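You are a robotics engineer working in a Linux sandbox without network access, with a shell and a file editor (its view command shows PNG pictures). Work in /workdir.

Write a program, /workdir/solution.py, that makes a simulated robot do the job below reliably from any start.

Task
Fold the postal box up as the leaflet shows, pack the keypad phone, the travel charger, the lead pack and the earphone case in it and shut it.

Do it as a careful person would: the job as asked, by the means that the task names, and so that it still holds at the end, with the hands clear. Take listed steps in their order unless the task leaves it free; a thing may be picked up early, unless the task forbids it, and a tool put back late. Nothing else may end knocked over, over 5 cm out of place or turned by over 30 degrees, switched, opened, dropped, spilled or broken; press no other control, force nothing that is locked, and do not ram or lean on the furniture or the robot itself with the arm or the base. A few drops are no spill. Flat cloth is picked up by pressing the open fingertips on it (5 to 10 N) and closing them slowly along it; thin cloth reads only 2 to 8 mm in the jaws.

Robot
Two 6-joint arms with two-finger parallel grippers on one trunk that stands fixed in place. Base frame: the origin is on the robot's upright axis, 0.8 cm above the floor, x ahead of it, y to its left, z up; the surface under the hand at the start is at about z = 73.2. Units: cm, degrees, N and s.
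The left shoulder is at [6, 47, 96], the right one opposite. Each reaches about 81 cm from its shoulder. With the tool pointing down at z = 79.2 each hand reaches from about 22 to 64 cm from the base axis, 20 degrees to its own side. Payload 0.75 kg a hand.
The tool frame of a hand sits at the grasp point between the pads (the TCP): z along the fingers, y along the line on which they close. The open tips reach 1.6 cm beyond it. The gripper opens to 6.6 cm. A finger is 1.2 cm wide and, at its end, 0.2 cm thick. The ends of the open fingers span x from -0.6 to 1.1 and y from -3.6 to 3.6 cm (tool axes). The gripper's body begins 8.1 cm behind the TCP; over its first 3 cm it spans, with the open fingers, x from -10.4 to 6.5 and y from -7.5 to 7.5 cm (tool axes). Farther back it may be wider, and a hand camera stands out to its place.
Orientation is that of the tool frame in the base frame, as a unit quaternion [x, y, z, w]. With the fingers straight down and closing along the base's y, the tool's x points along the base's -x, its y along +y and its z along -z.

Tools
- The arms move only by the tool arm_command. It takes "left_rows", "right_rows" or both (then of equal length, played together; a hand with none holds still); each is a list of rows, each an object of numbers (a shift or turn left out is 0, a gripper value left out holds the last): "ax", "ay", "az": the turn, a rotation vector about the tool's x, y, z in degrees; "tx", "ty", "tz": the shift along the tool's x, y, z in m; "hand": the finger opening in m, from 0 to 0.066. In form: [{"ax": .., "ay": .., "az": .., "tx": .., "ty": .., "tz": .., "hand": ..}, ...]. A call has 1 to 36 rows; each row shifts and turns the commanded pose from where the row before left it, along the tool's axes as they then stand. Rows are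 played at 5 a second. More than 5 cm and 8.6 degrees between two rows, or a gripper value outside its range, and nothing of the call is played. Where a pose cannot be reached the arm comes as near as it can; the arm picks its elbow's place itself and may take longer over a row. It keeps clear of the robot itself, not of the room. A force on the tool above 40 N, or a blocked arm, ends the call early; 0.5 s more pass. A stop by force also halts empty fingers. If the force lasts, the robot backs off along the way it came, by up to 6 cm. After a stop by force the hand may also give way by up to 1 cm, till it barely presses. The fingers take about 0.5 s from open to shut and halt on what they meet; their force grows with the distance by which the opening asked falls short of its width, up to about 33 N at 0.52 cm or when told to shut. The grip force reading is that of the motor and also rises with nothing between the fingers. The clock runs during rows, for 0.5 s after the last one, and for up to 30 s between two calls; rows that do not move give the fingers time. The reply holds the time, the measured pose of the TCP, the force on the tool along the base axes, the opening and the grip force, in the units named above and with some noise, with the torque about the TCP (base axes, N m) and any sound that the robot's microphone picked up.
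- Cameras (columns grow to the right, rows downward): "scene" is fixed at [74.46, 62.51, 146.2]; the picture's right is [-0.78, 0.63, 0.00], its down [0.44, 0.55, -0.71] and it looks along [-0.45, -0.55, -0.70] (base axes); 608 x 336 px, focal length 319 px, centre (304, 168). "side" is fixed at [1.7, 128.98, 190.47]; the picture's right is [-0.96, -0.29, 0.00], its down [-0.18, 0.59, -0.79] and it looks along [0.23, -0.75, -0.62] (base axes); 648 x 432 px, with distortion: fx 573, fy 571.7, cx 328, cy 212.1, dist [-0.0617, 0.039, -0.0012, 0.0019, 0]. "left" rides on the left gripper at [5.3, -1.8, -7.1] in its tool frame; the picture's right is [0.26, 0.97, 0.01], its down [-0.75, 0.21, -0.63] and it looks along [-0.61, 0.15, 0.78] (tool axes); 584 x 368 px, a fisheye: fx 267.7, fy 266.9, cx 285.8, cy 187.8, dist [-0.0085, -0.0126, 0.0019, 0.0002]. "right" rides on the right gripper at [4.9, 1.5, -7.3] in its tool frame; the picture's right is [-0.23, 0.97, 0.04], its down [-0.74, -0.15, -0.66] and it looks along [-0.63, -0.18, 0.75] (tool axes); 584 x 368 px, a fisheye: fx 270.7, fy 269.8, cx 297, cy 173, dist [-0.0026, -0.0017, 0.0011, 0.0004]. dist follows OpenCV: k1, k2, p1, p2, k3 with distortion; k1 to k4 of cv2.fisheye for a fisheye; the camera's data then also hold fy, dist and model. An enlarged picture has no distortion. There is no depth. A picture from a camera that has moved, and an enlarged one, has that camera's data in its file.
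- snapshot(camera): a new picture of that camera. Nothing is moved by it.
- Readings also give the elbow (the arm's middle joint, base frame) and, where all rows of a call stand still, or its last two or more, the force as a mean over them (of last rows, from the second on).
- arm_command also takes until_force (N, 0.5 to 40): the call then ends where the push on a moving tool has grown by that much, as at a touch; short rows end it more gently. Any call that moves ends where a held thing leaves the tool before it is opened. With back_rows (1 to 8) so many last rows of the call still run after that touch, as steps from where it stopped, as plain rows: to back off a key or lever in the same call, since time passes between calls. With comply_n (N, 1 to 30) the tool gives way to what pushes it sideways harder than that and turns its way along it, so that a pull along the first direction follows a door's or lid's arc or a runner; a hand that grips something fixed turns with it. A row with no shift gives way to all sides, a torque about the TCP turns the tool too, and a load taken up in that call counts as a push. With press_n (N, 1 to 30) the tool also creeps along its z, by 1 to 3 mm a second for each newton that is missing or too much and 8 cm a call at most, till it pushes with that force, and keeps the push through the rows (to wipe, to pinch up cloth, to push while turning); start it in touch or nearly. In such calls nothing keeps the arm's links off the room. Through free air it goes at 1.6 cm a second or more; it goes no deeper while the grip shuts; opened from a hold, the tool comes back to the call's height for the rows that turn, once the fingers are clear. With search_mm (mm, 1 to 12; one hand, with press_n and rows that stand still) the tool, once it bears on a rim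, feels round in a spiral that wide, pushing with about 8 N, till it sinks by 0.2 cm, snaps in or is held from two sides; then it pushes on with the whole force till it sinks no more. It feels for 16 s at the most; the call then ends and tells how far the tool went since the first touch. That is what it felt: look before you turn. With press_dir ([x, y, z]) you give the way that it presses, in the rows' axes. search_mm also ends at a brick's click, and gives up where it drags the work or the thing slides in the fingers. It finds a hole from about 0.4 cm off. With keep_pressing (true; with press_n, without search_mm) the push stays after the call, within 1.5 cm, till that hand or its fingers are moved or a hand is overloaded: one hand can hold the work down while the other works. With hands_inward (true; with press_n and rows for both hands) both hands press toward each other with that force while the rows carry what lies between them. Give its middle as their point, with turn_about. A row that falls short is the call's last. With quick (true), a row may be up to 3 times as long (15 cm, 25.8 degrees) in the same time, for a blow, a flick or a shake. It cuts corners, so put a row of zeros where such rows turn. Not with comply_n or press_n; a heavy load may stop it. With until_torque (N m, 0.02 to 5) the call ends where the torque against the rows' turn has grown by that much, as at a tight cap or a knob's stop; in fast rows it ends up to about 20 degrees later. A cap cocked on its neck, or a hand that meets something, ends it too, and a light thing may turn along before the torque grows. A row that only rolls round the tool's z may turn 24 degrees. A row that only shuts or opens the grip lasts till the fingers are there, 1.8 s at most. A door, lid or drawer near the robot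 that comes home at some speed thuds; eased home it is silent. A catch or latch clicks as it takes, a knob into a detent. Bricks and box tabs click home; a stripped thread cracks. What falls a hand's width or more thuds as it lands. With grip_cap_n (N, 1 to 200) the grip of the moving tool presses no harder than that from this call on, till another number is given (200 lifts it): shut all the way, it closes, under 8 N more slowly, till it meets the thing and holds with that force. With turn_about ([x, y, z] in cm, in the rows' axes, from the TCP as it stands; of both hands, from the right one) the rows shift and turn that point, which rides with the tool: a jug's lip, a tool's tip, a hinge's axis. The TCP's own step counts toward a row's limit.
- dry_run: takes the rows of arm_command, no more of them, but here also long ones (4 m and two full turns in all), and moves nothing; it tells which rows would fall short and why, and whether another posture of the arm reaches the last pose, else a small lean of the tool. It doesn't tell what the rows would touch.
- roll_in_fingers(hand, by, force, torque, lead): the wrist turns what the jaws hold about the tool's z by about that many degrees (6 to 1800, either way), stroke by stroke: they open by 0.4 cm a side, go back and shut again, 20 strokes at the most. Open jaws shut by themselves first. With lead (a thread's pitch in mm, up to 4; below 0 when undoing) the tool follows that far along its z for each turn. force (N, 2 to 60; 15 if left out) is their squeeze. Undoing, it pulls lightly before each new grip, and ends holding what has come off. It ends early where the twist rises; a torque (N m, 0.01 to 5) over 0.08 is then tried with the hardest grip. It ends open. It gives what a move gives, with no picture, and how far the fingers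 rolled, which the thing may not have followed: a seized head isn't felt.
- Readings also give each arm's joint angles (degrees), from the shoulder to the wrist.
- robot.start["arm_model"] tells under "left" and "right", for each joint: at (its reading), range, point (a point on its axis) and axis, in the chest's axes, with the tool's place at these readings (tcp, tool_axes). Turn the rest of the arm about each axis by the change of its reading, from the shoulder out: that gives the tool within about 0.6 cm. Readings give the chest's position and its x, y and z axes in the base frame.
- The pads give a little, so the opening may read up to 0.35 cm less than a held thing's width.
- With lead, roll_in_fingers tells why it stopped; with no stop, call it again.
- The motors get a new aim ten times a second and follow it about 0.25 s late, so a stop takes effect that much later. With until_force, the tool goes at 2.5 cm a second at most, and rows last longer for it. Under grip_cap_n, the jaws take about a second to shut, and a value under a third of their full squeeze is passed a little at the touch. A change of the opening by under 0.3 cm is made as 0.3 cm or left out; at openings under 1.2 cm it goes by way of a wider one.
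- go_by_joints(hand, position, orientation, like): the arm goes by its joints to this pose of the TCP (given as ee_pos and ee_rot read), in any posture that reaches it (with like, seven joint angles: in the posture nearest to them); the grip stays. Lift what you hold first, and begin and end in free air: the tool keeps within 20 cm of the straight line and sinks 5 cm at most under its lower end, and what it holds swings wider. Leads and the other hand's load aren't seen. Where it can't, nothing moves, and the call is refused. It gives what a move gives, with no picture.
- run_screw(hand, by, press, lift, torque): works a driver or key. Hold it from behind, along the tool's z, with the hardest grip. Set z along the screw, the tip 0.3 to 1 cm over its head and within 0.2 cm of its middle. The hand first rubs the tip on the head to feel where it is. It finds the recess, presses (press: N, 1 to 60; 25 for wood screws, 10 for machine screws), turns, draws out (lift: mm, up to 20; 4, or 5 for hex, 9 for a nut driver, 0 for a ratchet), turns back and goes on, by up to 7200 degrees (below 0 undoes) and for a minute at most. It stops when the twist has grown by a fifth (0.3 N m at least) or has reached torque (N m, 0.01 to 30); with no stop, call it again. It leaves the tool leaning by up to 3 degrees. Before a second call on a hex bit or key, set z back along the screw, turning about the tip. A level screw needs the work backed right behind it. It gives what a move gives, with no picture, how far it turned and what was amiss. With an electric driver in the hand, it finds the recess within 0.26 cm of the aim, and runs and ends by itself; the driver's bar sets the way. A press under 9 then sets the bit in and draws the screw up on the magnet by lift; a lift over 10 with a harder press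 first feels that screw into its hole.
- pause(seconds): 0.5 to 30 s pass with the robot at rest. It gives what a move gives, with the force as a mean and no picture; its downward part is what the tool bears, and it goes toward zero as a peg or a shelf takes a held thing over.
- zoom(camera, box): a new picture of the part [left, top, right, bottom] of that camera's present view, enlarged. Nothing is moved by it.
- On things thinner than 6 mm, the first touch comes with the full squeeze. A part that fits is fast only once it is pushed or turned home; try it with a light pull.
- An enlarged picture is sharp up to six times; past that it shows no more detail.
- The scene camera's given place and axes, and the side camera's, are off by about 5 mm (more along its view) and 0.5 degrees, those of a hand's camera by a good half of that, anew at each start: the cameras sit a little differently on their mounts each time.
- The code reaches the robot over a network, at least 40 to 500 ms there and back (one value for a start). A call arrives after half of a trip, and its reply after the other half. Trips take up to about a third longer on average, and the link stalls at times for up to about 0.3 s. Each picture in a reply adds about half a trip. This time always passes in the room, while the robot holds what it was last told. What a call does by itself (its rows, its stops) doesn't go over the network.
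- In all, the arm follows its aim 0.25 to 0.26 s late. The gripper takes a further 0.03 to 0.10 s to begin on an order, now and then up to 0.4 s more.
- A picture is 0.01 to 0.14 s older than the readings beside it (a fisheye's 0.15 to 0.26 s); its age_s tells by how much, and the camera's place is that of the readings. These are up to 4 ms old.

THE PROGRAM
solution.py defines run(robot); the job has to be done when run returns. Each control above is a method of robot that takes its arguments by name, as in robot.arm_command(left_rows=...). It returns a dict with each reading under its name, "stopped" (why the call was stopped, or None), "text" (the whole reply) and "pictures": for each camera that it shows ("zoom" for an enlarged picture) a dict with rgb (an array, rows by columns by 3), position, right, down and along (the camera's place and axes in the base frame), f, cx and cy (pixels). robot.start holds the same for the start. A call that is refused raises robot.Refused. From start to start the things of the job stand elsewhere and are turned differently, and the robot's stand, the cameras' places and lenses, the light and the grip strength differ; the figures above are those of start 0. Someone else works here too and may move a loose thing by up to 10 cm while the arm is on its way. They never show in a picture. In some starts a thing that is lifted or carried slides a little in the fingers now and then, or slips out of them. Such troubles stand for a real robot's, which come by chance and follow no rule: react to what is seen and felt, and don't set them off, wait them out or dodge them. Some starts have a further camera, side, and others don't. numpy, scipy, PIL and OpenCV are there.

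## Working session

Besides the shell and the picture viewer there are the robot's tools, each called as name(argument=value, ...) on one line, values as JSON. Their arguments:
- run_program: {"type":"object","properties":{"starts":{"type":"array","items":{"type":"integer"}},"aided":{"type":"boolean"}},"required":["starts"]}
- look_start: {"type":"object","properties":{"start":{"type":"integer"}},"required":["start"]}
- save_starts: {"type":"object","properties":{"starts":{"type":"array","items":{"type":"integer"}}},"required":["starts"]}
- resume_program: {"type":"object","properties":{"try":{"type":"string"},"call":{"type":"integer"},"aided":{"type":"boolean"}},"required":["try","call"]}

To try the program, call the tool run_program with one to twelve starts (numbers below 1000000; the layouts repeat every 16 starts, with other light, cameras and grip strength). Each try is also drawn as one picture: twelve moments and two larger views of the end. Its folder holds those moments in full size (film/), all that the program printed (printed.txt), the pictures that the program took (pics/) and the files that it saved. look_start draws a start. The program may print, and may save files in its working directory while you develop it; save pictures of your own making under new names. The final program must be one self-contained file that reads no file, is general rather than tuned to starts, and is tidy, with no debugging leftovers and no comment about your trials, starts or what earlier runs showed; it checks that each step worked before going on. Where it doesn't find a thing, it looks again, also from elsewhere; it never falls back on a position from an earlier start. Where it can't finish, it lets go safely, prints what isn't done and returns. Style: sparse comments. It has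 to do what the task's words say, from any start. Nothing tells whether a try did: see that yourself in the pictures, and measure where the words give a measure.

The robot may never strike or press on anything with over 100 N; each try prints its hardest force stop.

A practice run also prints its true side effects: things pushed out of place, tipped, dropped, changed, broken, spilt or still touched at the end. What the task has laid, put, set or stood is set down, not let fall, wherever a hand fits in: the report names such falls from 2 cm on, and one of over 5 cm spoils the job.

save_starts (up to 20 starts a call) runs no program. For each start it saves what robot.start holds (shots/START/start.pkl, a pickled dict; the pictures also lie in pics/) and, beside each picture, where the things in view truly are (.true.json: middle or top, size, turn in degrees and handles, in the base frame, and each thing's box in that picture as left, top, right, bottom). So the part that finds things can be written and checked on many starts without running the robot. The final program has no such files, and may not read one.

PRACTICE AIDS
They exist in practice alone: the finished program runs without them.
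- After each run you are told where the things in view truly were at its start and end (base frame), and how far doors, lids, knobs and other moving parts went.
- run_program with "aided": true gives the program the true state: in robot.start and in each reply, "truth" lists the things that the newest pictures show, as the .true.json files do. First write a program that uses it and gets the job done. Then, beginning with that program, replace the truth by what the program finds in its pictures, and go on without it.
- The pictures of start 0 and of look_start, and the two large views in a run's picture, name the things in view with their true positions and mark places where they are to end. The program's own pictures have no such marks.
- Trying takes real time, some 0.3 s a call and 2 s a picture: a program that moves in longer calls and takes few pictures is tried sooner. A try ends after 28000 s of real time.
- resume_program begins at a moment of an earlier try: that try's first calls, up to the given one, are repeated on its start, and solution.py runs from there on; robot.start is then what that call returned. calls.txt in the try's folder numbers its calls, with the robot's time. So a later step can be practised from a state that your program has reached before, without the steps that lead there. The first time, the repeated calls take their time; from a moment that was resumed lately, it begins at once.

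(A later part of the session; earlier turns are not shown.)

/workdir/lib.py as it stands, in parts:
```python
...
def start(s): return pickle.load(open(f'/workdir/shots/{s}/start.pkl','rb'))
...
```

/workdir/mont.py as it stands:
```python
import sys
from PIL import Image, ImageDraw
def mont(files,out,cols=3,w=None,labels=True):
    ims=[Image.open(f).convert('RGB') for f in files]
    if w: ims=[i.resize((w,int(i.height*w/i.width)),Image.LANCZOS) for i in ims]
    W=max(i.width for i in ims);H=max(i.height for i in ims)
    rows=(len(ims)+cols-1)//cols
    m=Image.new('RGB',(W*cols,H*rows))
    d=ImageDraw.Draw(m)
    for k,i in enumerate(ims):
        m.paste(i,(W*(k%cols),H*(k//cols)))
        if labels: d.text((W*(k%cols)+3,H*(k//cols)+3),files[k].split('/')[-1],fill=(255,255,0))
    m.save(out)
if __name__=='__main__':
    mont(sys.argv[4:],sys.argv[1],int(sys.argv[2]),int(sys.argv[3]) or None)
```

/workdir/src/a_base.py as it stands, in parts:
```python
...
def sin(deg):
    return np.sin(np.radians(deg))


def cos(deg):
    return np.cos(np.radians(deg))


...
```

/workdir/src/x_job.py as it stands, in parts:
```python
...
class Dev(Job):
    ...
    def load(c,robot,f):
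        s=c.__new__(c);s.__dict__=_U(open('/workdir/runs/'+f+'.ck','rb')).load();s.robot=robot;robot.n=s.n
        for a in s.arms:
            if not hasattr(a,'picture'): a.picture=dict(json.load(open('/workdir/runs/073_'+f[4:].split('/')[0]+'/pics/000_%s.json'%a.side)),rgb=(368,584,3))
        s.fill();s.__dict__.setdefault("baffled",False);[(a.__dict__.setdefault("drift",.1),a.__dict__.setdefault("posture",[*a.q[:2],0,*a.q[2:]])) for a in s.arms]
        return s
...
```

```bash
cd /workdir && grep -n "has moved" -B40 -A40 solution.py | sed -n 1,220p
```

```text
1580-        self.settle(arm)
1581-        self.move(arm, self.box.place @ T, step=short / 3)
1582-
1583-    def press(self, arm, T, force):
1584-        self.hover(arm, T, 0)
1585-        self.descend(arm, T)
1586-        self.move(arm, arm.goal, wrench(-min(force, 18) * Z, TIP_Z * arm.goal[:3, 2]))
1587-        if force > 18:
1588-            most = min(26 / norm(arm.force), 4.9 / arm.give(arm.aim, arm.push)[1], force / 18)
1589-            self.move(arm, arm.goal, arm.push * max(most, 0.9))
1590-
1591-    def withdraw(self, arm):
1592-        if not arm.engaged:
1593-            return
1594-        if arm.push.any():
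1595-            self.move(arm, arm.goal, FREE)
1596-        self.move(arm, arm.goal @ shift(z=[-1.5, -7]), step=1.6)
1597-        arm.engaged, arm.bias = False, FREE
1598-
1599-    def release(self):
1600-        """The hand that presses harder leaves last."""
1601-        for arm in sorted(self.arms, key=lambda arm: -arm.push[2]):
1602-            with suppress(Failed, self.robot.Refused):
1603-                self.withdraw(arm)
1604-
1605-    def clear_hands(self):
1606-        self.release()
1607-        for arm in self.arms:
1608-            with suppress(Failed, self.robot.Refused):
1609-                self.park(arm)
1610-
1611-    def pick(self, p, item):
1612-        arm = p.arm
1613-        T = item.place @ Put.grip(p)
1614-        self.gather()
1615-        self.travel(arm, T @ shift(3, 0, -11), WIDE, rest=2)
1616-        sight = self.snap(arm)
1617-        seen = self.find_item(item.name, [sight], item.on_edge) or sight.shows(item)
1618-        far, wide = gap(item.place, self.items[item.name].place)
1619-        if not seen or far > 1.2 or 15 < wide % 90 < 75:
1620:            raise Failed(f'the {item.name} has moved')
1621-        for T in T @ shift(y=[0, 0.5, -0.5]):
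1622-            arm.bias = FREE
1623-            self.move(arm, shift(z=item.size[2] + 3) @ T)
1624-            self.descend(arm, inv(self.box.place) @ shift(z=item.size[2] - 1.3) @ T, 1.8)
1625-            self.settle(arm, 0.5, 1)
1626-            if (arm.pose - arm.goal)[2, 3] < 0.55:
1627-                break
1628-        else:
1629-            raise Failed(f'the fingers do not get round the {item.name}')
1630-        self.move(arm, T, step=0.4)
1631-        self.jaws(arm, 0, rest=5, grip_cap_n=9)
1632-        if abs(arm.opening - item.size[1]) > 1.3:
1633-            raise Failed(f'the {item.name} is not in the jaws')
1634-        arm.load = self.items[item.name] = item
1635-
1636-    def flight(self, arm, target, grip):
1637-        """The hand's poses on the lowest easy way of its load, bowed round what stands high and turning either way."""
1638-        item, t = arm.load, np.linspace(0, 1, 25)
1639-        straight = np.array([blend(item.place, target, share) for share in t])
1640-        card, panels = apply(self.box.place, self.box.points()), self.box.solids(None, self.box.place)
1641-
1642-        def way(bow, extra):
1643-            places = shift(bow * sin(180 * t)) @ straight @ turn(Z, extra * t)
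1644-            off, tops = outside_by(item.outline(), apply(inv(places), card)), card[:, 2] - self.table
1645-            heights = np.maximum(np.where(off < 3.5, tops + 1.3, 3.3), np.where(off < 9, tops - 5, 0)).max(1)
1646-            poses = shift(z=heights) @ places @ grip
1647-            cost, q = self.hand_cost(arm, poses, WIDE, panels, room=1, but=item)
1648-            cost += short_of(-outside_by(self.top, places[:, :3, 3]), 4) + 0.05 * heights
1649-            return cost.max() + 0.003 * np.abs(np.diff(q, axis=0)).sum(), poses
1650-
1651-        return min((way(*option) for option in product((0, -5, -10, -16, 5, 10), (0, 360, -360))), key=lambda entry: entry[0])[1]
1652-
1653-    def fly(self, arm, target, grip):
1654-        self.move(arm, self.flight(arm, target, grip), step=1.6, angle=7)
1655-        self.settle(arm)
1656-        arm.load.place = target
1657-        if arm.opening < 1:
1658-            raise Failed(f'the {arm.load.name} has slipped out')
1659-
1660-    def transfer(self, p, item, target, boxed=False):
--
1785-            moves += [Drag(self.box, goal, bow)] * (angles['back'] < 5)
1786-            move, p = min(((move, self.stance(move)) for move in moves), key=lambda pair: pair[1].score + 0.3 * bool(pair[0].hold))
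1787-            if p.fault < 1 / share:
1788-                break
1789-        before = self.box.place
1790-        (self.drag if move.hold else self.pull)(move, p)
1791-        self.box.place = goal
1792-        for arm in self.arms:
1793-            self.withdraw(arm)
1794-        self.look()
1795-        for name in self.packed:
1796-            self.items[name].place = self.box.place @ inv(before) @ self.items[name].place
1797-
1798-    def pull(self, move, p):
1799-        self.park(self.other(p.arm))
1800-        self.hover(p.arm, move.grip(p), 4.0)
1801-        self.confirm()
1802-        self.descend(p.arm, move.grip(p), 3.5)
1803-        self.jaws(p.arm, 0)
1804-        self.play(p.arm, move.stages(p, 8), False, step=1.2, angle=3)
1805-        self.settle(p.arm, 0.3)
1806-        self.jaws(p.arm, 4.0)
1807-
1808-    def drag(self, move, p):
1809-        spots, tracks = {p.arm: move.grip(p), self.other(p.arm): move.hold.pose(p)}, {}
1810-        far, wide = gap(np.eye(4), move.lift)
1811-        lifts = np.array([stage.lift for stage in move.stages(p, int(far + wide / 2) + 3)])
1812-        for arm, T in spots.items():
1813-            self.press(arm, T, move.hold.force)
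1814-            poses = self.box.place @ lifts @ T
1815-            ways = np.gradient(poses[:, :3, 3], axis=0)
1816-            pushes = wrench(move.hold.force * (0.25 * ways / (norm(ways)[:, None] + 0.05) - Z))
1817-            tracks[arm] = [(q, push, None) for q, push in zip(arm.joints(poses), pushes)]
1818-        self.confirm()
1819-        self.send(tracks)
1820-
1821-    def confirm(self, within=2.0):
1822-        """Looks whether the box is still in its place; a hand that has gone to look comes back."""
1823-        before, waiting = self.box.place, [(arm, arm.goal, arm.asked) for arm in self.arms]
1824-        if not self.look() or gap(before, self.box.place)[0] > within:
1825:            raise Failed('the box has moved')
1826-        for arm, T, opening in waiting:
1827-            if gap(arm.goal, T)[0] > 1:
1828-                self.travel(arm, T, opening)
1829-
1830-    def lift(self, move, p):
1831-        """Takes a flat panel up by friction, far enough for its edge to stay off the table."""
1832-        arm = p.arm
1833-        for thrust in move.thrust * np.roll([1, 1.25, 0.8, 1.4, 1], 3 * self.baffled):
1834-            if not move.flat():
1835-                return
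1836-            self.descend(arm, move.beside(p).pose)
1837-            flat = move.stage(p, {}, move.first_lean, 0, -6)
1838-            down = 2 if arm.digs_in(-(self.box.place @ self.box.crease(move.name))[:3, 1]) else 6
1839-            self.play(arm, [flat._replace(pose=shift(z=-0.4) @ move.beside(p).pose), move.stage(p, {}, move.first_lean, thrust, -down),
1840-                            move.stage(p, {}, p.lean, thrust, -1)], step=0.3, angle=3)
1841-            self.play(arm, [move.lifted(p, t * move.top, thrust) for t in (0.15, 0.4, 0.7, 1)], step=2, angle=8)
1842-            self.play(arm, [move.lifted(p, 0.7 * move.top, 0.3 * thrust), move.beside(p)], step=0.4)
1843-            self.look([group._replace(low=0, high=min(group.high, self.box.angles[group.names[0]] + 42)) for group in move.loose])
1844-        raise Failed(f'the {move.name} does not come up')
1845-
1846-    def begin(self, move):
1847-        p = self.prepare(move)
1848-        self.press(self.other(p.arm), move.hold.pose(p), move.hold.force)
1849-        self.hover(p.arm, *move.stages(p)[0][:2])
1850-        self.confirm()
1851-        return p
1852-
1853-    def swing(self, move):
1854-        p = self.begin(move)
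1855-        self.lift(move, p)
1856-        if move.beside(p).opening != p.arm.asked:
1857-            self.withdraw(p.arm)
1858-            self.hover(p.arm, *move.beside(p)[:2])
1859-        self.descend(p.arm, move.beside(p).pose)
1860-        self.drive(p.arm, move.stroke(p), 4)
1861-        return p
1862-
1863-    def sweep(self, move):
1864-        p = self.swing(move)
1865-        self.box.angles.update({name: max(set_after(angle), self.box.angles[name]) for name, angle in move.bent(move.to).items()})
```

```bash
cd /workdir && wc -l runs/107_start9605/calls.txt; tail -330 runs/107_start9605/calls.txt | cut -c1-110 | grep -n "snapshot" | head -100
```

```text
1115 runs/107_start9605/calls.txt
3:788 1272.1 s snapshot
4:789 1272.5 s snapshot
15:800 1286.2 s snapshot
16:801 1286.5 s snapshot
28:813 1308.5 s snapshot
29:814 1308.9 s snapshot
40:825 1330.1 s snapshot
41:826 1330.5 s snapshot
58:843 1363.2 s snapshot
59:844 1363.5 s snapshot
61:846 1372.8 s snapshot
66:851 1383.4 s snapshot
81:866 1411.5 s snapshot
82:867 1411.8 s snapshot
91:876 1423.8 s snapshot
92:877 1424.1 s snapshot
94:879 1428.7 s snapshot
96:881 1432.1 s snapshot
100:885 1445.7 s snapshot
103:888 1446.6 s snapshot
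104:889 1446.9 s snapshot
106:891 1449.5 s snapshot
109:894 1453.5 s snapshot
112:897 1454.4 s snapshot
113:898 1454.7 s snapshot
115:900 1458.0 s snapshot
118:903 1462.7 s snapshot
121:906 1463.6 s snapshot
122:907 1463.9 s snapshot
124:909 1466.4 s snapshot
128:913 1472.0 s snapshot
131:916 1472.9 s snapshot
132:917 1473.2 s snapshot
134:919 1476.7 s snapshot
136:921 1479.5 s snapshot
139:924 1485.4 s snapshot
152:937 1505.3 s snapshot
153:938 1505.6 s snapshot
162:947 1515.5 s snapshot
163:948 1515.8 s snapshot
165:950 1520.9 s snapshot
167:952 1523.5 s snapshot
168:953 1525.5 s snapshot
169:954 1525.8 s snapshot
170:955 1526.1 s snapshot
171:956 1526.4 s snapshot
178:963 1536.0 s snapshot
179:964 1536.2 s snapshot
191:976 1550.8 s snapshot
192:977 1551.1 s snapshot
194:979 1553.8 s snapshot
198:983 1562.4 s snapshot
213:998 1591.0 s snapshot
214:999 1591.3 s snapshot
223:1008 1602.9 s snapshot
224:1009 1603.2 s snapshot
226:1011 1606.0 s snapshot
228:1013 1608.8 s snapshot
230:1015 1612.0 s snapshot
234:1019 1623.8 s snapshot
248:1033 1648.8 s snapshot
249:1034 1649.1 s snapshot
258:1043 1659.9 s snapshot
259:1044 1660.2 s snapshot
261:1046 1663.9 s snapshot
263:1048 1666.3 s snapshot
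265:1050 1669.1 s snapshot
268:1053 1670.0 s snapshot
269:1054 1670.3 s snapshot
275:1060 1684.5 s snapshot
276:1061 1684.8 s snapshot
297:1082 1715.6 s snapshot
298:1083 1715.9 s snapshot
325:1110 1764.1 s snapshot
326:1111 1764.4 s snapshot
328:1113 1774.0 s snapshot
```

```bash
cd /workdir && sed -n 1660,1782p solution.py; grep -n "def spot" -A75 solution.py; grep -n "def find_item" -A45 solution.py; grep -n "def shows" -A16 solution.py
```

```text
    def transfer(self, p, item, target, boxed=False):
        """Takes a thing to a target; one in the box goes with the box if that is moved meanwhile."""
        arm, grip, slot = p.arm, Put.grip(p), inv(self.box.place) @ target
        self.park(self.other(arm))
        try:
            self.pick(p, item)
            self.move(arm, shift(z=0.8) @ arm.goal, step=0.4)
            self.fly(arm, target, grip)
            if boxed:
                self.look()
                target = self.box.place @ slot
                if gap(item.place, target)[0] > 0.5:
                    self.fly(arm, target, grip)
            self.move(arm, shift(z=[2.5, 0.6]) @ target @ grip, step=1)
            self.settle(arm, 0.2, 1)
            self.move(arm, shift(z=-0.1) @ target @ grip, step=0.25)
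            self.jaws(arm, arm.opening + 0.7, rest=2)
        finally:
            if arm.load:
                spot = arm.pose @ inv(grip)
                item.place = shift(*spot[:2, 3], self.table) @ turn(Z, heading(spot))
            self.let_go(arm)

    def let_go(self, arm):
        """Sets down what the hand still holds, and lifts the fingers clear."""
        held, arm.load = arm.load and arm.asked == 0 and arm.opening > 1, None
        if held:
            self.move(arm, shift(z=self.table + 2.2 - arm.goal[2, 3]) @ arm.goal, step=0.5)
        if arm.engaged:
            self.jaws(arm, arm.asked or arm.opening + 1, grip_cap_n=200)
            self.move(arm, shift(z=[2.5, 8]) @ arm.goal, step=1.2)
        arm.engaged, arm.bias = False, FREE

    def in_reach(self, item):
        return self.by_either(lambda arm, p: self.hand_cost(arm, item.place @ Put.grip(p), WIDE, [], but=item)[0], Put.ranges).fault < 0.7

    def set_aside(self, name, taken):
        """Moves a thing to within easy reach and away from the points that the work will take up."""
        item, card = self.locate(name), np.vstack([apply(self.box.place, self.box.points()), *taken])

        def place(p):
            return shift(p.dx, p.dy) @ item.place @ turn(Z, p.yaw)

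        def cost(arm, p):
            middle = place(p)[:, :3, 3]
            free = [norm(middle[:, None, :2] - card[:, :2]).min(1) - 2, distance(self.things(item) + self.fixtures, middle), -outside_by(self.top, middle)]
            total = sum(self.grasp_cost(arm, item, T @ Put.grip(p), self.box.place) for T in (item.place, place(p)))
            return total + 0.2 * short_of(57, norm((middle - arm.kin.shoulder)[:, :2])) + short_of(np.min(free, 0), item.size[0] / 2 + 3)

        p = self.by_either(cost, dict(dx=(-30, 0, 30), dy=(-40, 0, 40), yaw=(-90, 0, 90), **Fetch.ranges), 40, self.stance(Fetch(item)))
        if self.grasp_cost(p.arm, item, item.place @ Put.grip(p), self.box.place) < 2 and p.fault < 5:
            self.transfer(p, item, place(p))


class Folder(Handler):
    """Carries out the moves on the box."""

    def play(self, arm, stages, jaws=True, more=0, rest=0, step=0.7, angle=5.0):
        """Plays stages while the other hand takes up what the table's friction cannot; returns how far it trails."""
        place, holder = self.box.place, self.other(arm)
        poses = place @ [stage.pose for stage in stages]
        points = [apply(T, TIP_Z * Z) if stage.point is None else apply(place, stage.point) for stage, T in zip(stages, poses)]
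        forces = np.array([stage.push + more * stage.way for stage in stages]) @ place[:3, :3].T
        tracks = {arm: self.track(arm, poses, wrench(forces, points - poses[:, :3, 3]),
                                  [stage.opening for stage in stages] if jaws else None, step, angle)}
        if holder.engaged:
            level = np.array([push[:3] * (1, 1, 0) for _, push, _ in tracks[arm]])
            shares = np.linspace(1, 0, 11)[:, None, None] * (1 - 2.5 / np.maximum(norm(level), 2.5))[:, None]
            pushes = wrench(holder.push[2] * Z - shares * level, TIP_Z * holder.goal[:3, 2]).swapaxes(0, 1)
            tracks[holder] = [(holder.aim, row[short_of(holder.MOST_GIVE, holder.give(holder.aim, row)[1]).argmin()], None)
                              for row in pushes]
        self.send(tracks, rest)
        return self.trailing(arm, points[-1])

    def trailing(self, arm, point):
        return (point - apply(arm.pose @ inv(arm.goal), point)) @ self.box.place[:3, :3]

    def drive(self, arm, stages, piece, stuck=4.0):
        """Plays stages piece by piece; what the hand trails by is made up partly by force and partly by way."""
        force = lead = 0
        for i in list(range(0, len(stages), piece)) + [-1, -1]:
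            part = stages[i:][:piece]
            soft = arm.give(arm.aim, wrench(self.box.place[:3, :3] @ part[-1].way))[1]
            miss = self.play(arm, part, more=np.clip(force + lead / soft, -5, 14))
            lag = miss @ part[-1].way
            if part[-1] is stages[-1] and lag < 0.15 or norm(miss) > 2.5 and lag < 0 or lag > stuck:
                break
            share = 1 / (1 + 25 * soft ** 2)
            force, lead = force + 0.7 * lag * (1 - share) / soft, lead + 0.7 * lag * share
        return miss

    def prepare(self, move):
        """Finds a stance; where there is none, makes room and moves the box first."""
        p = self.stance(move)
        for _ in range(3):
            p = self.stance(move, p) if p.fault > 0.3 else p
            if p.fault < 0.5:
                break
            target, better = self.place_for(move)
            if better.fault > p.fault - 0.3:
                break
            tips = [apply(target @ stage.pose, np.vstack(fingers(stage.opening))[::8]) for stage in move.stages(better)]
            self.clear(np.vstack(tips + [apply(blend(self.box.place, target, t), self.box.points()) for t in (0.3, 0.65, 1)]))
            self.carry(target)
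            if move.item:
                move.item = self.locate(move.item.name)
            p = self.stance(move, better)
        if p.fault > 4:
            raise Failed('the hands find no room')
        return p

    def clear(self, taken):
        sights = self.overview()
        for name in ITEMS:
            if name not in self.packed:
                self.find_item(name, sights)
                if distance([self.items[name].solid], taken).min() < 1.2:
                    self.set_aside(name, [taken])

    def carry(self, target):
        for share, bow in ((1, 0), (1, 3), (0.5, 0), (0.5, 2), (0.25, 0)):
            goal, angles = blend(self.box.place, target, share), self.box.angles
            if max(np.divide(gap(self.box.place, goal), (0.6, 2))) < 1:
837:    def spot(self, name, on_edge, level, top, solids):
838-        """Whole patches of a thing's colour and size, each with a weight."""
839-        size, marks = np.take(ITEMS[name][0], (0, 2, 1) if on_edge else (0, 1, 2)), ITEMS[name][1]
840-        eye, hulls, found = self.T[:3, 3], [], []
841-        for pale in (self.pale, self.pale * (self.colour.min(2) > 135)):
842-            px = np.argwhere(marks(*cv2.split(self.colour), pale) & (self.open > 0))[:, ::-1]
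843-            pts = self.on_plane(np.vstack([px, (0, 0)]), level)
844-            hulls += clumps(pts[outside_by(top, pts) < 1, :2], 0.5)
845-        for hull in hulls:
846-            raised = np.float32(hull + (eye[:2] - hull) * 0.85 * size[2] / (eye[2] - level))
847-            area, foot = cv2.intersectConvexConvex(hull, raised) if len(hull) > 3 else (0, None)
848-            if area > 0.5 * size[0] * size[1]:
849-                place, length, width = enclosing(foot, level)
850-                misfit = max(abs(length / size[0] - 1), abs(width / size[1] - 1))
851-                around = vec(*spaced_on(raised + 0.3 * unit(raised - raised.mean(0)), 32).T, level + 0.85 * size[2])
852-                if misfit < 0.27 + 0.2 * on_edge and area > 0.7 * length * width and self.sees(around, solids).mean() > 0.87:
853-                    weight = self.f[0] * (eye[2] - level) ** 4 / norm(eye - place[:3, 3]) ** 5 / max(misfit, 0.15)
854-                    found.append((weight, Item(name, place, (length, width, size[2]))))
855-        return found
856-
857-
858-# One moment of a move, in the box's frame: the working hand, the creases as bent then, the push that it takes.
859-Stage = namedtuple('Stage', 'pose opening bent push point way lift held', defaults=(None, np.zeros(3), None, np.zeros(3), np.eye(4), ()))
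860-Loose = namedtuple('Loose', 'names low high')
861-CREASE_STIFFNESS = 0.009
862-SPIN = (0, 180)
863-LOCKED = {'front': 89.5, 'rim': 84, 'inner': 95, 'front ear+': 90, 'front ear-': 90, 'side+': 89, 'side-': 89}
864-
865-
866-def hand(frame, pitch, spin=0):
867-    """The tool with its fingertips about a frame's origin, closing along its y and tilted about that line."""
868-    return frame @ shift(z=0.5 * abs(sin(pitch))) @ turn(Y, pitch) @ pose(DOWN) @ turn(Z, spin) @ shift(-0.28, 0, -TIP_Z)
869-
870-
871-def set_after(bend):
872-    return 0.6 * max(bend - 15, 0)
873-
874-
875-def spring(box, name, angle):
876-    return CREASE_STIFFNESS * WIDTH[name] * max(angle - max(box.angles[name], set_after(angle)), 0)
877-
878-
879-class Press:
880-    """Shut fingers that hold a flat panel on the table."""
881-
882-    def __init__(self, xs, ys, force=30):
883-        self.ranges = dict(hold_x=xs, hold_y=ys, hold_turn=(-270, 0, 270), hold_lean=(-35, 0, 35), hold_pitch=(-40, 0, 40))
884-        self.force = force
885-
886-    @staticmethod
887-    def pose(p):
888-        return hand(shift(p.hold_x, p.hold_y, HALF) @ turn(Z, p.hold_turn) @ turn(X, p.hold_lean), p.hold_pitch)
889-
890-
891-class Move:
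892-    """A way of working: what the other hand holds, what it takes up, and the creases that it leaves in doubt."""
893-
894-    hold = item = None
895-    loose = ()
896-
897-    @property
898-    def choices(self):
899-        return {**self.ranges, **(self.hold.ranges if self.hold else {})}
900-
901-
902-class Sweep(Move):
903-    """A fingertip takes a flat panel up by its cut edge, gets under it and carries it round its crease."""
904-
905-    def __init__(self, box, name, hold, to, top=38, thrust=None):
906-        self.box, self.name, self.hold, self.to, self.top = box, name, hold, to, top
907-        self.thrust, self.at_first = thrust or 2.2 * WIDTH[name] / LENGTH[name], dict(box.angles)
908-        self.last, self.first_lean, self.upright, self.narrow = name, -4, 110, 3.0
909-        ears = [ear for ear in PANELS if PANELS[ear][0] == name and box.angles[ear] < 20]
910-        self.dragging = 5 * len(ears) * name.startswith('side')
911-        self.loose = [Loose([name], 0, 112)] + [Loose(ears, -49, 0)] * bool(ears)
912-        self.ranges = dict(along=(-3.2, 0, 3.2), pitch=(-35, 0, 35), lean=(-36, -30, -21), last_lean=(-25, -8, -2), spin=SPIN)
1434:    def find_item(self, name, sights, on_edge=False):
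1435-        """Notes the thing where most of these pictures agree that it lies."""
1436-        others = self.things(self.items.get(name))
1437-        found = [(weight, item) for sight in sights for weight, item in sight.spot(name, on_edge, self.table, self.top, self.scenery())
1438-                 if name != 'travel charger' or distance(others, item.place[:3, 3]) > 0]
1439-
1440-        def support(entry):
1441-            return entry[0] + sum(weight for weight, item in found if gap(item.place, entry[1].place)[0] < 1.5)
1442-
1443-        if found:
1444-            self.items[name] = max(found, key=support)[1]
1445-        return bool(found)
1446-
1447-    def find_clutter(self, sights):
1448-        """Other things on the mat look bright from some sides only; within reach, where a false one would hinder, from all."""
1449-        grid, share = self.plan_view(sights, [sight.card + sight.pale for sight in sights])
1450-        known = self.fixtures + self.things() + self.box.solids(None, self.box.place)
1451-        share = cv2.medianBlur(share.reshape(110, -1), 5).ravel() * (distance(known, grid) > 4) * (outside_by(self.top, grid) < -4)
1452-        for hull in clumps(grid[share > 0.18, :2], 1):
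1453-            place, length, width = enclosing(hull, self.table)
1454-            solid = prism(rectangle(-length, length, -width, width) / 2, -12, 12) @ inv(place)
1455-            if width > 6 and share[distance([solid], grid) < 0].max() > np.interp(place[0, 3], (50, 62), (0.9, 0.45)):
1456-                self.fixtures.append(solid)
1457-
1458-    def viewpoints(self, arm, target, near, far, slant=52, count=1000):
1459-        """Free poses, as joint angles, from which the hand's camera has the target just beyond the fingers."""
1460-        draw = self.random.uniform
1461-        R = rot(Z, draw(-180, 180, count)) @ rot(X, slant * draw(0, 1, count) ** 0.7) @ rot(Z, draw(-180, 180, count)) @ DOWN
1462-        T = pose(R, target + draw(-3, 3, (count, 3)) * (1, 1, 0)) @ shift(z=-draw(near, far, count)) @ turn(X, draw(-24, -8, count)) @ inv(arm.camera)
1463-        cost, q = self.hand_cost(arm, T, WIDE, self.box.solids(None, self.box.place), room=4)
1464-        other, balls = self.other(arm), arm.balls(q, WIDE)
1465-        cost += self.crowding(balls, other.balls(other.aim, other.opening)) + short_of(-T[:, 2, 2], 0.45)
1466-        cost += short_of(distance(self.fixtures + [PLATFORM], balls[0][:, :-7]) - balls[1][:-7], 3).max(1)
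1467-        return q[cost == 0]
1468-
1469-    def look_from(self, arm, q):
1470-        with suppress(Failed):
1471-            self.travel(arm, arm.true_pose(q), WIDE, rest=2)
1472-        return self.snap(arm)
1473-
1474-    def tour(self, arm, count=12):
1475-        """Pictures of the blank with the joints in as many different positions as may be."""
1476-        options = self.viewpoints(arm, apply(self.box.place, 7.5 * Y) + 8 * arm.sign * Y, 24, 36)
1477-        chosen, sights = [arm.aim], []
1478-        for _ in range(count):
1479-            chosen.append(options[norm((options[:, None] - chosen) / options.std(0)).min(1).argmax()])
832:    def shows(self, item):
833-        """Whether the thing's colour, or a glare, is where its top should be."""
834-        marked = ITEMS[item.name][1](*cv2.split(self.colour), self.pale) | (self.pale > 0.5)
835-        return sample(np.float32(marked), self.pixels(spaced_on(item.corners(-1), 12))).mean() > 0.7
836-
837-    def spot(self, name, on_edge, level, top, solids):
838-        """Whole patches of a thing's colour and size, each with a weight."""
839-        size, marks = np.take(ITEMS[name][0], (0, 2, 1) if on_edge else (0, 1, 2)), ITEMS[name][1]
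840-        eye, hulls, found = self.T[:3, 3], [], []
841-        for pale in (self.pale, self.pale * (self.colour.min(2) > 135)):
842-            px = np.argwhere(marks(*cv2.split(self.colour), pale) & (self.open > 0))[:, ::-1]
843-            pts = self.on_plane(np.vstack([px, (0, 0)]), level)
844-            hulls += clumps(pts[outside_by(top, pts) < 1, :2], 0.5)
845-        for hull in hulls:
846-            raised = np.float32(hull + (eye[:2] - hull) * 0.85 * size[2] / (eye[2] - level))
847-            area, foot = cv2.intersectConvexConvex(hull, raised) if len(hull) > 3 else (0, None)
848-            if area > 0.5 * size[0] * size[1]:
```

```bash
cd /workdir && ls runs/107_start9605/pics/*.png | sed 's/.*\///' | sort -n | awk -F_ '$1>=860 && $1<=945' | tr '\n' ' '; sed -n 872,930p runs/107_start9605/calls.txt | cut -c1-100
```

```text
864_zoom.png 865_zoom.png 866_left.png 867_right.png 877_zoom.png 878_zoom.png 879_left.png 880_right.png 895_zoom.png 896_zoom.png 897_left.png 898_right.png 900_right.png 905_right.png 919_zoom.png 920_zoom.png 921_left.png 922_right.png 929_zoom.png 930_zoom.png 931_left.png 932_right.png 934_right.png 936_left.png 940_left.png 941_zoom.png 942_zoom.png 943_left.png 944_right.png 872 1420.7 s arm_command
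873 1423.0 s arm_command
874 1423.2 s zoom
875 1423.5 s zoom
876 1423.8 s snapshot
877 1424.1 s snapshot
878 1428.5 s arm_command
879 1428.7 s snapshot
880 1431.9 s arm_command
881 1432.1 s snapshot
882 1438.3 s arm_command
883 1439.2 s go_by_joints
884 1445.5 s arm_command
885 1445.7 s snapshot
886 1446.0 s zoom
887 1446.3 s zoom
888 1446.6 s snapshot
889 1446.9 s snapshot
890 1449.3 s arm_command
891 1449.5 s snapshot
892 1451.4 s arm_command
893 1453.3 s arm_command
894 1453.5 s snapshot
895 1453.8 s zoom
896 1454.1 s zoom
897 1454.4 s snapshot
898 1454.7 s snapshot
899 1457.7 s arm_command
900 1458.0 s snapshot
901 1460.0 s arm_command
902 1462.5 s arm_command
903 1462.7 s snapshot
904 1463.0 s zoom
905 1463.3 s zoom
906 1463.6 s snapshot
907 1463.9 s snapshot
908 1466.2 s arm_command
909 1466.4 s snapshot
910 1468.3 s arm_command
911 1469.2 s go_by_joints
912 1471.8 s arm_command
913 1472.0 s snapshot
914 1472.3 s zoom
915 1472.6 s zoom
916 1472.9 s snapshot
917 1473.2 s snapshot
918 1476.5 s arm_command
919 1476.7 s snapshot
920 1479.3 s arm_command
921 1479.5 s snapshot
922 1481.5 s arm_command
923 1485.2 s arm_command
924 1485.4 s snapshot
925 1487.2 s arm_command
926 1488.3 s arm_command
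927 1489.2 s arm_command
928 1490.1 s arm_command
929 1491.5 s arm_command
930 1492.5 s arm_command
```

```bash
cd /workdir && ls runs/107_start9605/pics/*.png | sed 's/.*\///' | sort -n | awk -F_ '$1>=925 && $1<=1010' | tr '\n' ' '; cd runs/107_start9605/pics; python3 /workdir/mont.py /tmp/e3.png 4 480 $(ls *left.png | sort -n | awk -F_ '$1>=935 && $1<=990')
```

```text
929_zoom.png 930_zoom.png 931_left.png 932_right.png 934_right.png 936_left.png 940_left.png 941_zoom.png 942_zoom.png 943_left.png 944_right.png 946_left.png 949_left.png 950_zoom.png 951_zoom.png 952_left.png 953_right.png 955_left.png 958_left.png 959_zoom.png 960_zoom.png 961_left.png 962_right.png 964_left.png 968_left.png 969_zoom.png 970_zoom.png 971_left.png 972_right.png 974_left.png 977_left.png 980_left.png 991_zoom.png 992_zoom.png 993_left.png 994_right.png 1001_zoom.png 1002_zoom.png 1003_left.png 1004_right.png 1006_left.png 1008_right.png 1009_scene.png 1010_side.png 
```

View /tmp/e3.png

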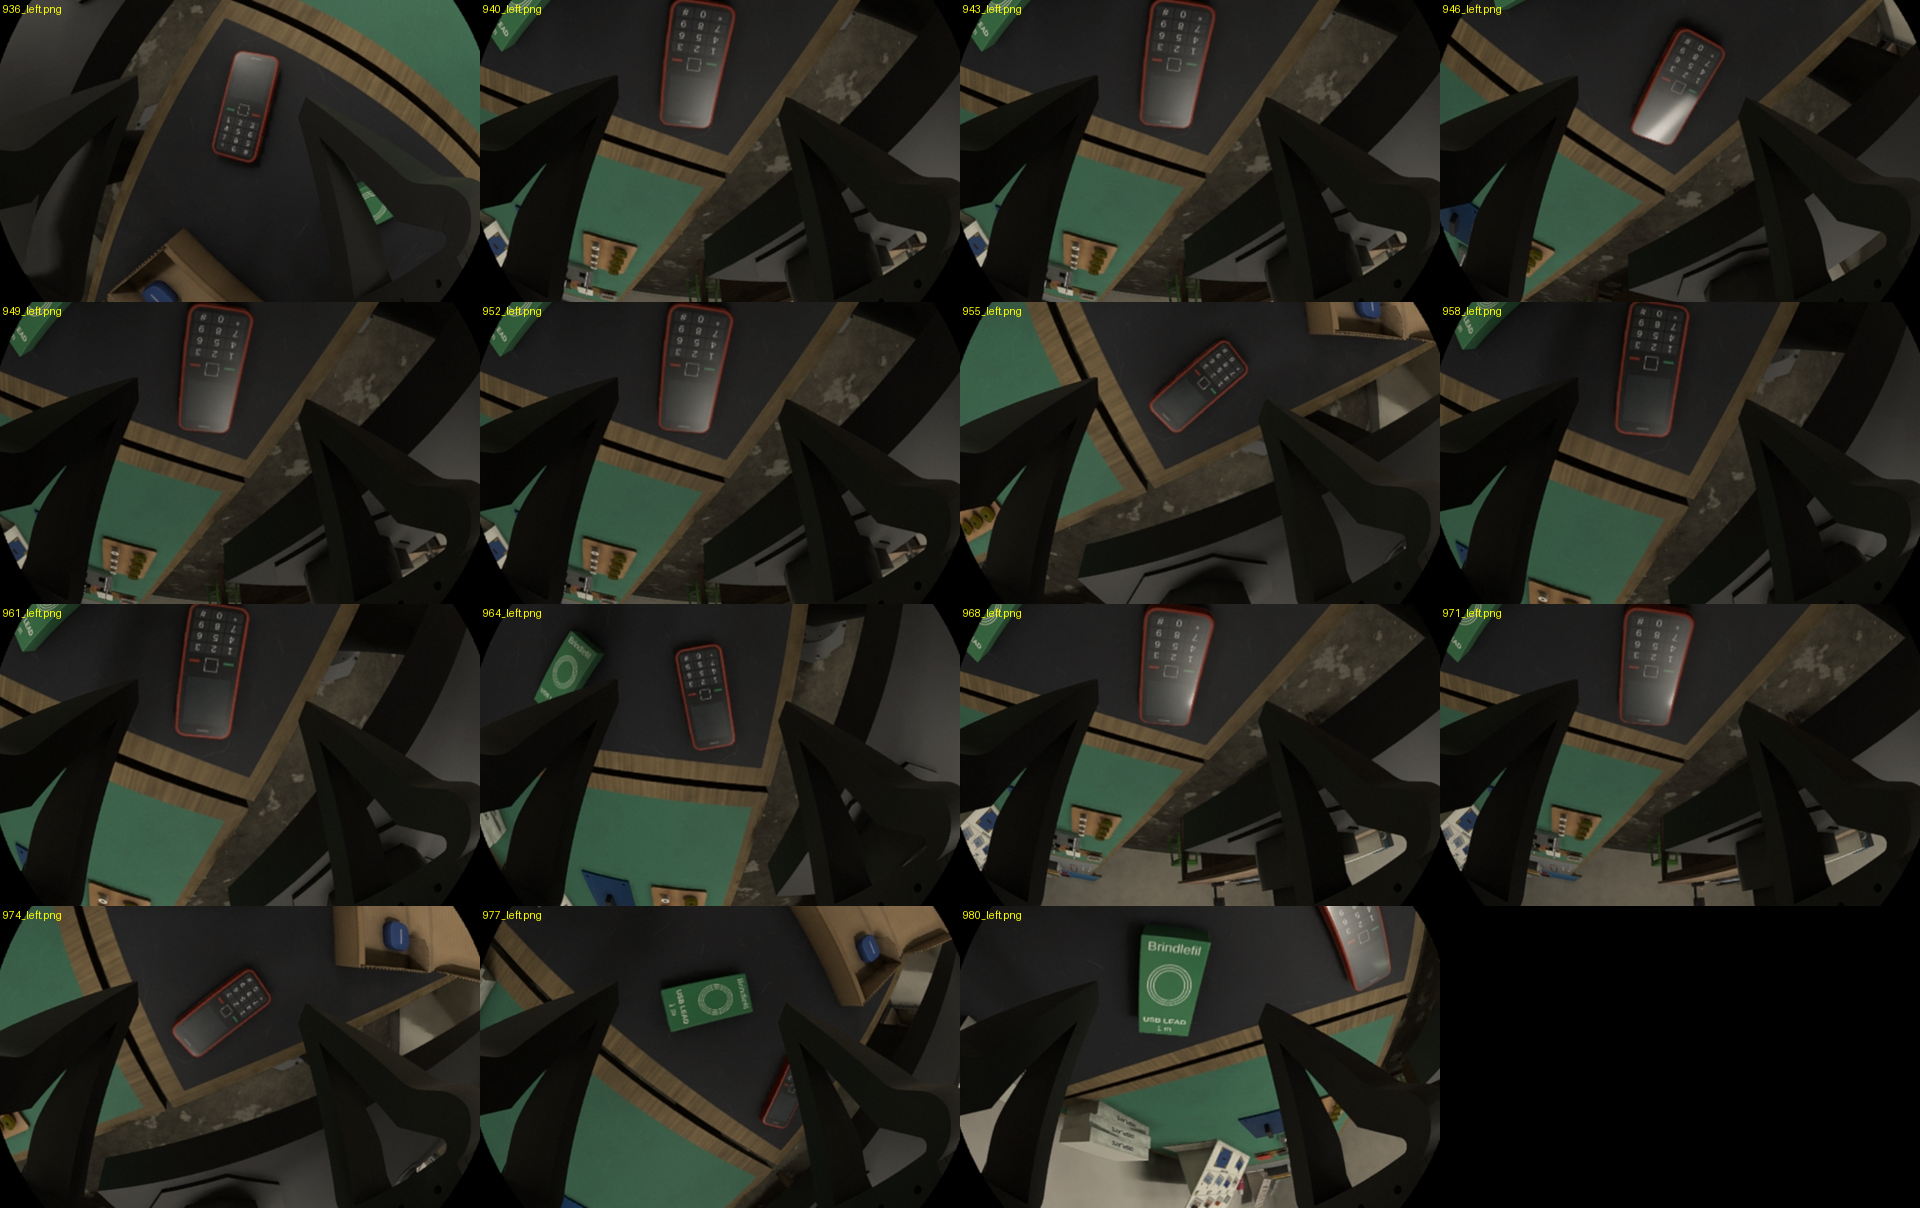

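```bash
cd /workdir && cp solution.py old/solution_107.py && cp -r src old/src_107; grep -n "shift(3, 0" solution.py; grep -n "def grasp_cost" -A14 solution.py; grep -n "^class Put" -A48 solution.py; grep -n "def sees" -A14 solution.py; grep -n "^def clumps" -A16 solution.py; grep -n "^ITEMS" -A12 solution.py; cat /tmp/sp.py; grep -n "def locate" -A32 solution.py;  grep -n "def pack" -A50 solution.py
```

```text
1615:        self.travel(arm, T @ shift(3, 0, -11), WIDE, rest=2)
1159:    def grasp_cost(self, arm, item, T, place):
1160-        return np.maximum(*(self.hand_cost(arm, shift(z=up) @ T, WIDE, self.box.solids(), place, room, item)[0] for up, room in ((0, 0), (2, 1))))
1161-
1162-    def cramped(self, place, bent=None):
1163-        return short_of(distance(self.fixtures + self.walls + [PLATFORM], apply(place, self.box.outline(bent))), 1.0).max(-1)
1164-
1165-    def move_cost(self, move, worker, p, place):
1166-        holder, last, excused = self.other(worker), None, isinstance(move, Carry) * self.cramped(self.box.place)
1167-        cost = self.grasp_cost(worker, move.item, move.item.place @ move.grip(p), place) if move.item else 0
1168-        for stage in move.stages(p):
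1169-            panels, push = self.box.solids(stage.bent, stage.lift), place[..., :3, :3] @ stage.push
1170-            more, q = self.hand_cost(worker, place @ stage.pose, stage.opening, panels, place, but=move.item)
1171-            more += 0.15 * short_of(4.5, worker.give(q, wrench(push))[1])
1172-            balls = worker.balls(q, stage.opening)
1173-            more += short_of(distance(panels, apply(inv(place), balls[0][..., -14:, :])), 5.5).max(-1)
1131:class Put(Move):
1132-    """A thing is taken across its width and set down at a place in the box's frame."""
1133-
1134-    ranges = dict(along=(-0.7, 0, 0.7), pitch=(-40, 0, 40), skew=(-1, 0, 1), lean=(-1, 0, 1), spin=SPIN, flip=SPIN)
1135-
1136-    def __init__(self, item, slot=None):
1137-        self.item, self.slot = item, slot
1138-
1139-    @staticmethod
1140-    def grip(p):
1141-        return hand(shift(p.along, 0, 0.4 + 2.5 * abs(sin(p.lean))) @ turn(Z, p.skew) @ turn(X, p.lean), p.pitch, p.spin)
1142-
1143-    def stages(self, p):
1144-        return [Stage(self.slot @ turn(Z, p.flip) @ self.grip(p), self.item.size[1])]
1145-
1146-
1147-class Fetch(Put):
1148-    """A thing that only goes elsewhere on the table may be taken aslant, which reaches farther."""
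1149-
1150-    ranges = dict(Put.ranges, pitch=(-58, 0, 58), skew=(-28, 0, 28), lean=(-10, 0, 10))
1151-
1152-    def stages(self, p):
1153-        return []
1154-
1155-
1156-class Planner(Rig):
1157-    """Chooses the hands' stances for a move, and the place where the box has to lie for it."""
1158-
1159-    def grasp_cost(self, arm, item, T, place):
1160-        return np.maximum(*(self.hand_cost(arm, shift(z=up) @ T, WIDE, self.box.solids(), place, room, item)[0] for up, room in ((0, 0), (2, 1))))
1161-
1162-    def cramped(self, place, bent=None):
1163-        return short_of(distance(self.fixtures + self.walls + [PLATFORM], apply(place, self.box.outline(bent))), 1.0).max(-1)
1164-
1165-    def move_cost(self, move, worker, p, place):
1166-        holder, last, excused = self.other(worker), None, isinstance(move, Carry) * self.cramped(self.box.place)
1167-        cost = self.grasp_cost(worker, move.item, move.item.place @ move.grip(p), place) if move.item else 0
1168-        for stage in move.stages(p):
1169-            panels, push = self.box.solids(stage.bent, stage.lift), place[..., :3, :3] @ stage.push
1170-            more, q = self.hand_cost(worker, place @ stage.pose, stage.opening, panels, place, but=move.item)
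1171-            more += 0.15 * short_of(4.5, worker.give(q, wrench(push))[1])
1172-            balls = worker.balls(q, stage.opening)
1173-            more += short_of(distance(panels, apply(inv(place), balls[0][..., -14:, :])), 5.5).max(-1)
1174-            more += short_of(excused, self.cramped(place @ stage.lift, stage.bent))
1175-            if stage.point is not None:
1176-                tip = carried(place, stage.point)
1177-                more += short_of(-outside_by(self.top, tip), 1.5) * (tip[..., 2] < self.table + 0.3)
1178-            if move.hold:
1179-                T = stage.lift @ move.hold.pose(p, *stage.held)
783:    def sees(self, pts, solids):
784-        eye = self.T[:3, 3]
785-        rays, far = unit(pts - eye), norm(pts - eye)
786-        centres = self.balls[:, :3] - eye
787-        along = np.clip(rays @ centres.T, 0, far[:, None])
788-        behind_arm = (norm(centres) ** 2 - along * (2 * rays @ centres.T - along) < self.balls[:, 3] ** 2).any(1)
789-        return (sample(self.open, self.pixels(pts)) > 0.99) & ~behind_arm & ~blocked(solids, eye, rays, far - 0.45)
790-
791-    def edges(self, box, others, reach, bent=None, chosen=slice(None)):
792-        """Seeks the card's outline and its dark cut edges within reach of where they should be."""
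793-        index = np.arange(len(EDGES.panel))[chosen]
794-        frames, eye = (box.place @ stacked(box.panels(bent)))[EDGES.panel[index]], self.T[:3, 3]
795-        pts, normal, fluted = carried(frames, EDGES.point[index]), frames[:, :3, 2], EDGES.fluted[index]
796-        way = carried(frames, EDGES.point[index] + EDGES.way[index]) - pts
797-        ray, out = unit(pts - eye), np.cross(way, normal)
125:def clumps(pts, cell):
126-    """The hulls of the groups that points on a plane form."""
127-    if not len(pts):
128-        return []
129-    cells = tuple(np.int32((pts - pts.min(0)) / cell).T)
130-    grid = np.zeros(np.max(cells, 1) + 1, np.uint8)
131-    grid[cells] = 1
132-    count, labels = cv2.connectedComponents(cv2.dilate(grid, np.ones((2, 2), np.uint8)))
133-    return [cv2.convexHull(np.float32(pts[labels[cells] == label]))[:, 0] for label in range(1, count)]
134-
135-
136-def spaced_on(outline, count):
137-    ring = np.vstack([outline, outline[:1]])
138-    way = np.r_[0, np.cumsum(norm(np.diff(ring, axis=0)))]
139-    return vec(*(np.interp(np.arange(count) / count, way / way[-1], column) for column in ring.T))
140-
141-
387:ITEMS = {
388-    'keypad phone': ((11.2, 4.85, 1.65), lambda r, g, b, pale: r > 1.12 * g + np.maximum(g - b, 0) + 6),
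389-    'lead pack': ((9.5, 4.5, 2.0), lambda r, g, b, pale: g > 1.1 * np.maximum(r, b) + 5),
390-    'earphone case': ((5.65, 5.05, 2.05), lambda r, g, b, pale: (b - r > np.minimum(0.65 * r + 6, 30)) & (b - g > np.minimum(0.3 * g, 17))),
391-    'travel charger': ((5.8, 3.65, 2.1), lambda r, g, b, pale: (pale > 0.5) & (g < 0.58 * (r + b))),
392-}
393-
394-
395-class Item:
396-    """A thing to be packed; its place is the middle of its underside, with x along it."""
397-
398-    def __init__(self, name, place, size):
399-        self.name, self.place, self.size = name, place, np.array(size)
exec(open('/workdir/lib.py').read())
from multiprocessing import Pool
def work(run):
    out=[]
    try: L=log(run)
    except Exception: return out
    lk=looks(run)
    if not lk: return out
    txt=open(f'/workdir/runs/{run}/dev.txt').read()
    aim={int(m[1]):m[2] for m in re.finditer(r'  item (\d+) (\w+ \w+)',txt)}
    for n,(call,kw,r) in L.items():
        if call!='snapshot' or kw['camera'] not in SIDES or n<lk[0] or L[n-1][0]!='arm_command': continue
        J=Dev.load(_R(),f'{run}/look{max(m for m in lk if m<=n)}');J.robot.truth={}
        for a in J.arms: a.read(L[n-1][2])
        s=sight(J,run,n);T=J.tplace()
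        if T: J.box.place=T[0]
        J.box.angles.update(trueangles(J))
        for name in ITEMS:
            t={t['name']:t for t in r.get('truth',[])}.get(name)
            if not t or abs(np.max(np.abs(t['tilt'])))>5: continue
            c=apply(J.off,t['centre'])
            if norm(s.T[:3,3]-c)>40: continue
            f=[i for w,i in s.spot(name,False,J.table,J.top,J.scenery()) if norm((i.place[:3,3]-c)[:2])<3]
            boxed=bool((abs(apply(inv(J.box.place),c)[:2])<(11,9)).all())
            out.append((name,boxed,aim.get(n)==name,bool(f),abs(wrap(heading(f[0].place)-t['yaw']-90-heading(J.off),180)) if f else 0,run,n))
    _LOGS.clear()
    return out
runs=[d.split('/')[-1] for d in sorted(glob.glob('/workdir/runs/09[0-9]*')+glob.glob('/workdir/runs/102*'))]
with Pool(2) as P: D=sum(P.map(work,runs,1),[])
for name in ITEMS:
    for b in(0,1):
        R=[d for d in D if d[0]==name and d[1]==b]
        print(name,'boxed'*b,'aimed %d/%d'%(sum(d[3] for d in R if d[2]),sum(d[2] for d in R)),'all %d/%d'%(sum(d[3] for d in R),len(R)),'bad',[(round(d[4]),*d[5:]) for d in R if d[4]>7 or d[2] and not d[3]])
1543:    def locate(self, name):
1544-        """Looks at a thing from close above, and all over the table where it is not there."""
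1545-        def found(sights):
1546-            return self.find_item(name, sights) or attempt > 2 and self.find_item(name, sights, True)
1547-
1548-        for attempt in range(10):
1549-            if name in self.items and found(self.peek(spaced_on(self.items[name].corners(1), 24), 20, 29, 20 + 4 * attempt)):
1550-                return self.items[name]
1551-            if attempt == 1:
1552-                for arm in self.arms:
1553-                    self.park(arm)
1554-            if not found(self.overview()) and attempt:
1555-                found(self.peek(block((35, 55), np.add((-8, 8), (35, -35, 12, -12)[attempt % 4]), [self.table]), 28, 38))
1556-        raise Failed(f'the {name} is not to be found')
1557-
1558-
1559-FREE = np.zeros(6)
1560-
1561-
1562-class Handler(Surveyor):
1563-    """Brings a hand to its work, and takes the things from one place to another."""
1564-
1565-    def gather(self):
1566-        for arm in self.arms:
1567-            if arm.drift > 0.01 and not any(each.engaged for each in self.arms):
1568-                self.realign(arm)
1569-                if arm.drift > 0.2:
1570-                    self.park(arm)
1571-                    self.realign(arm)
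1572-
1573-    def hover(self, arm, T, opening):
1574-        self.gather()
1575-        self.travel(arm, self.box.place @ T @ shift(z=-7), opening)
2059:    def pack(self):
2060-        for name in ('earphone case', 'keypad phone', 'lead pack', 'travel charger') * 2:
2061-            tries = 0
2062-            while not self.check_packed(name) and tries < 4:
2063-                self.attempt(self.put, Put(self.items[name], self.slot(self.items[name])))
2064-                tries += 1
2065-        if len(self.packed) < len(ITEMS):
2066-            raise Failed('not in the box: ' + ', '.join(set(ITEMS) - self.packed))
2067-
2068-    def is_shut(self):
2069-        """Seen from low down, a lid that stood ajar would show against the table beyond the box."""
2070-        def beyond(camera):
2071-            return ajar[~blocked([body], camera[:3, 3], unit(ajar - camera[:3, 3]), 999)]
2072-
2073-        angles, body = self.box.angles, prism(rectangle(-11.6, 11.6, -9.1, 9.1), -1, 5.35) @ inv(self.box.place)
2074-        if angles['back'] + angles['lid'] < 155:
2075-            return False
2076-        ajar = apply(self.box.place, block(np.linspace(-10.2, 10.2, 21), (-6.8, -6, -5, -4), [6.1]))
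2077-        options = [(arm, q) for arm in self.arms for q in self.viewpoints(arm, ajar.mean(0), 24, 36, 76)]
2078-        for arm, q in sorted(options, key=lambda option: -len(beyond(option[0].camera_pose(option[1]))))[:10:2]:
2079-            sight = self.look_from(arm, q)
2080-            pts = beyond(sight.T)
2081-            if len(pts) and (sight.sees(pts, [PLATFORM]) & (sample(sight.card, sight.pixels(pts)) < 0.3)).mean() > 0.6:
2082-                angles.update(back=88, lid=92)
2083-                return True
2084-        angles['lid'] = min(angles['lid'], 84)
2085-        return False
2086-
2087-    def shut_lid(self):
2088-        self.look([Loose([name], self.box.angles[name] - 14, self.box.angles[name] + 14) for name in ('back', 'lid')])
2089-        self.repeat(self.is_shut, self.shut, lambda: Shut(self.box), 'the lid does not stay shut')
2090-
2091-
2092-def run(robot):
2093-    job = Job(robot)
2094-    steps = [job.survey, job.raise_sides, job.turn_in_ears, job.roll_front_wall, job.fold_lid_edges, job.raise_back_wall,
2095-             job.pack, job.shut_lid]
2096-    for _ in range(4):
2097-        try:
2098-            while steps:
2099-                steps[0]()
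2100-                steps.pop(0)
2101-            return
2102-        except (Failed, robot.Refused, ValueError) as trouble:
2103-            print(trouble)
2104-            if steps[0] not in (job.survey, job.find_box_again):
2105-                steps.insert(0, job.find_box_again)
2106-        finally:
2107-            job.clear_hands()
2108-    print('not done:', ', '.join(step.__name__.replace('_', ' ') for step in steps))
```

```bash
cd /workdir && python3 - <<'E'
import json,glob,numpy as np,pickle
from scipy.spatial.transform import Rotation as R
rows=[]
for f in sorted(glob.glob('shots/*/start.pkl')):
    s=pickle.load(open(f,'rb'))
    for h in ('left','right'):
        p=s['pictures'][h]; M=R.from_quat(s[h+'_ee_rot']).as_matrix()
        pos=M.T@(np.array(p['position'])-s[h+'_ee_pos']); al=M.T@np.array(p['along']); dn=M.T@np.array(p['down'])
        a=p['cy']/p['f']; top=np.cos(a)*al-np.sin(a)*dn
        t=(11-pos[2])/top[2]
        rows.append([*pos,*(pos+t*top)[:2],p['f'],p['cy']])
rows=np.array(rows); print(len(rows)); print(np.percentile(rows,[0,5,25,50,75,95,100],axis=0).round(1))
E
cat runs/107_start9605/pics/000_left.json
```

```text
112
[[ 4.400e+00 -2.000e+00 -7.600e+00  3.500e+00 -3.900e+00  2.436e+02
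   1.730e+02]
 [ 4.600e+00 -1.700e+00 -7.500e+00  3.900e+00 -2.700e+00  2.524e+02
   1.744e+02]
 [ 4.800e+00 -1.100e+00 -7.300e+00  4.800e+00 -1.600e+00  2.638e+02
   1.805e+02]
 [ 5.100e+00  1.000e-01 -7.100e+00  5.700e+00  1.000e-01  2.716e+02
   1.842e+02]
 [ 5.400e+00  1.400e+00 -7.000e+00  6.500e+00  1.600e+00  2.808e+02
   1.878e+02]
 [ 5.600e+00  1.800e+00 -6.800e+00  7.400e+00  2.500e+00  2.898e+02
   1.926e+02]
 [ 5.800e+00  1.900e+00 -6.700e+00  8.800e+00  3.000e+00  2.932e+02
   1.950e+02]]
{"position": [29.73, 6.85, 110.0], "right": [-0.1867, 0.9769, 0.1036], "down": [0.7706, 0.0802, 0.6322], "along": [0.6093, 0.1979, -0.7678], "f": 277.0, "cx": 294.4, "cy": 173.0, "fy": 276.1, "dist": [-0.0039, 0.0002, 0.0002, 0.0007], "model": "fisheye", "age_s": 0.203}
```

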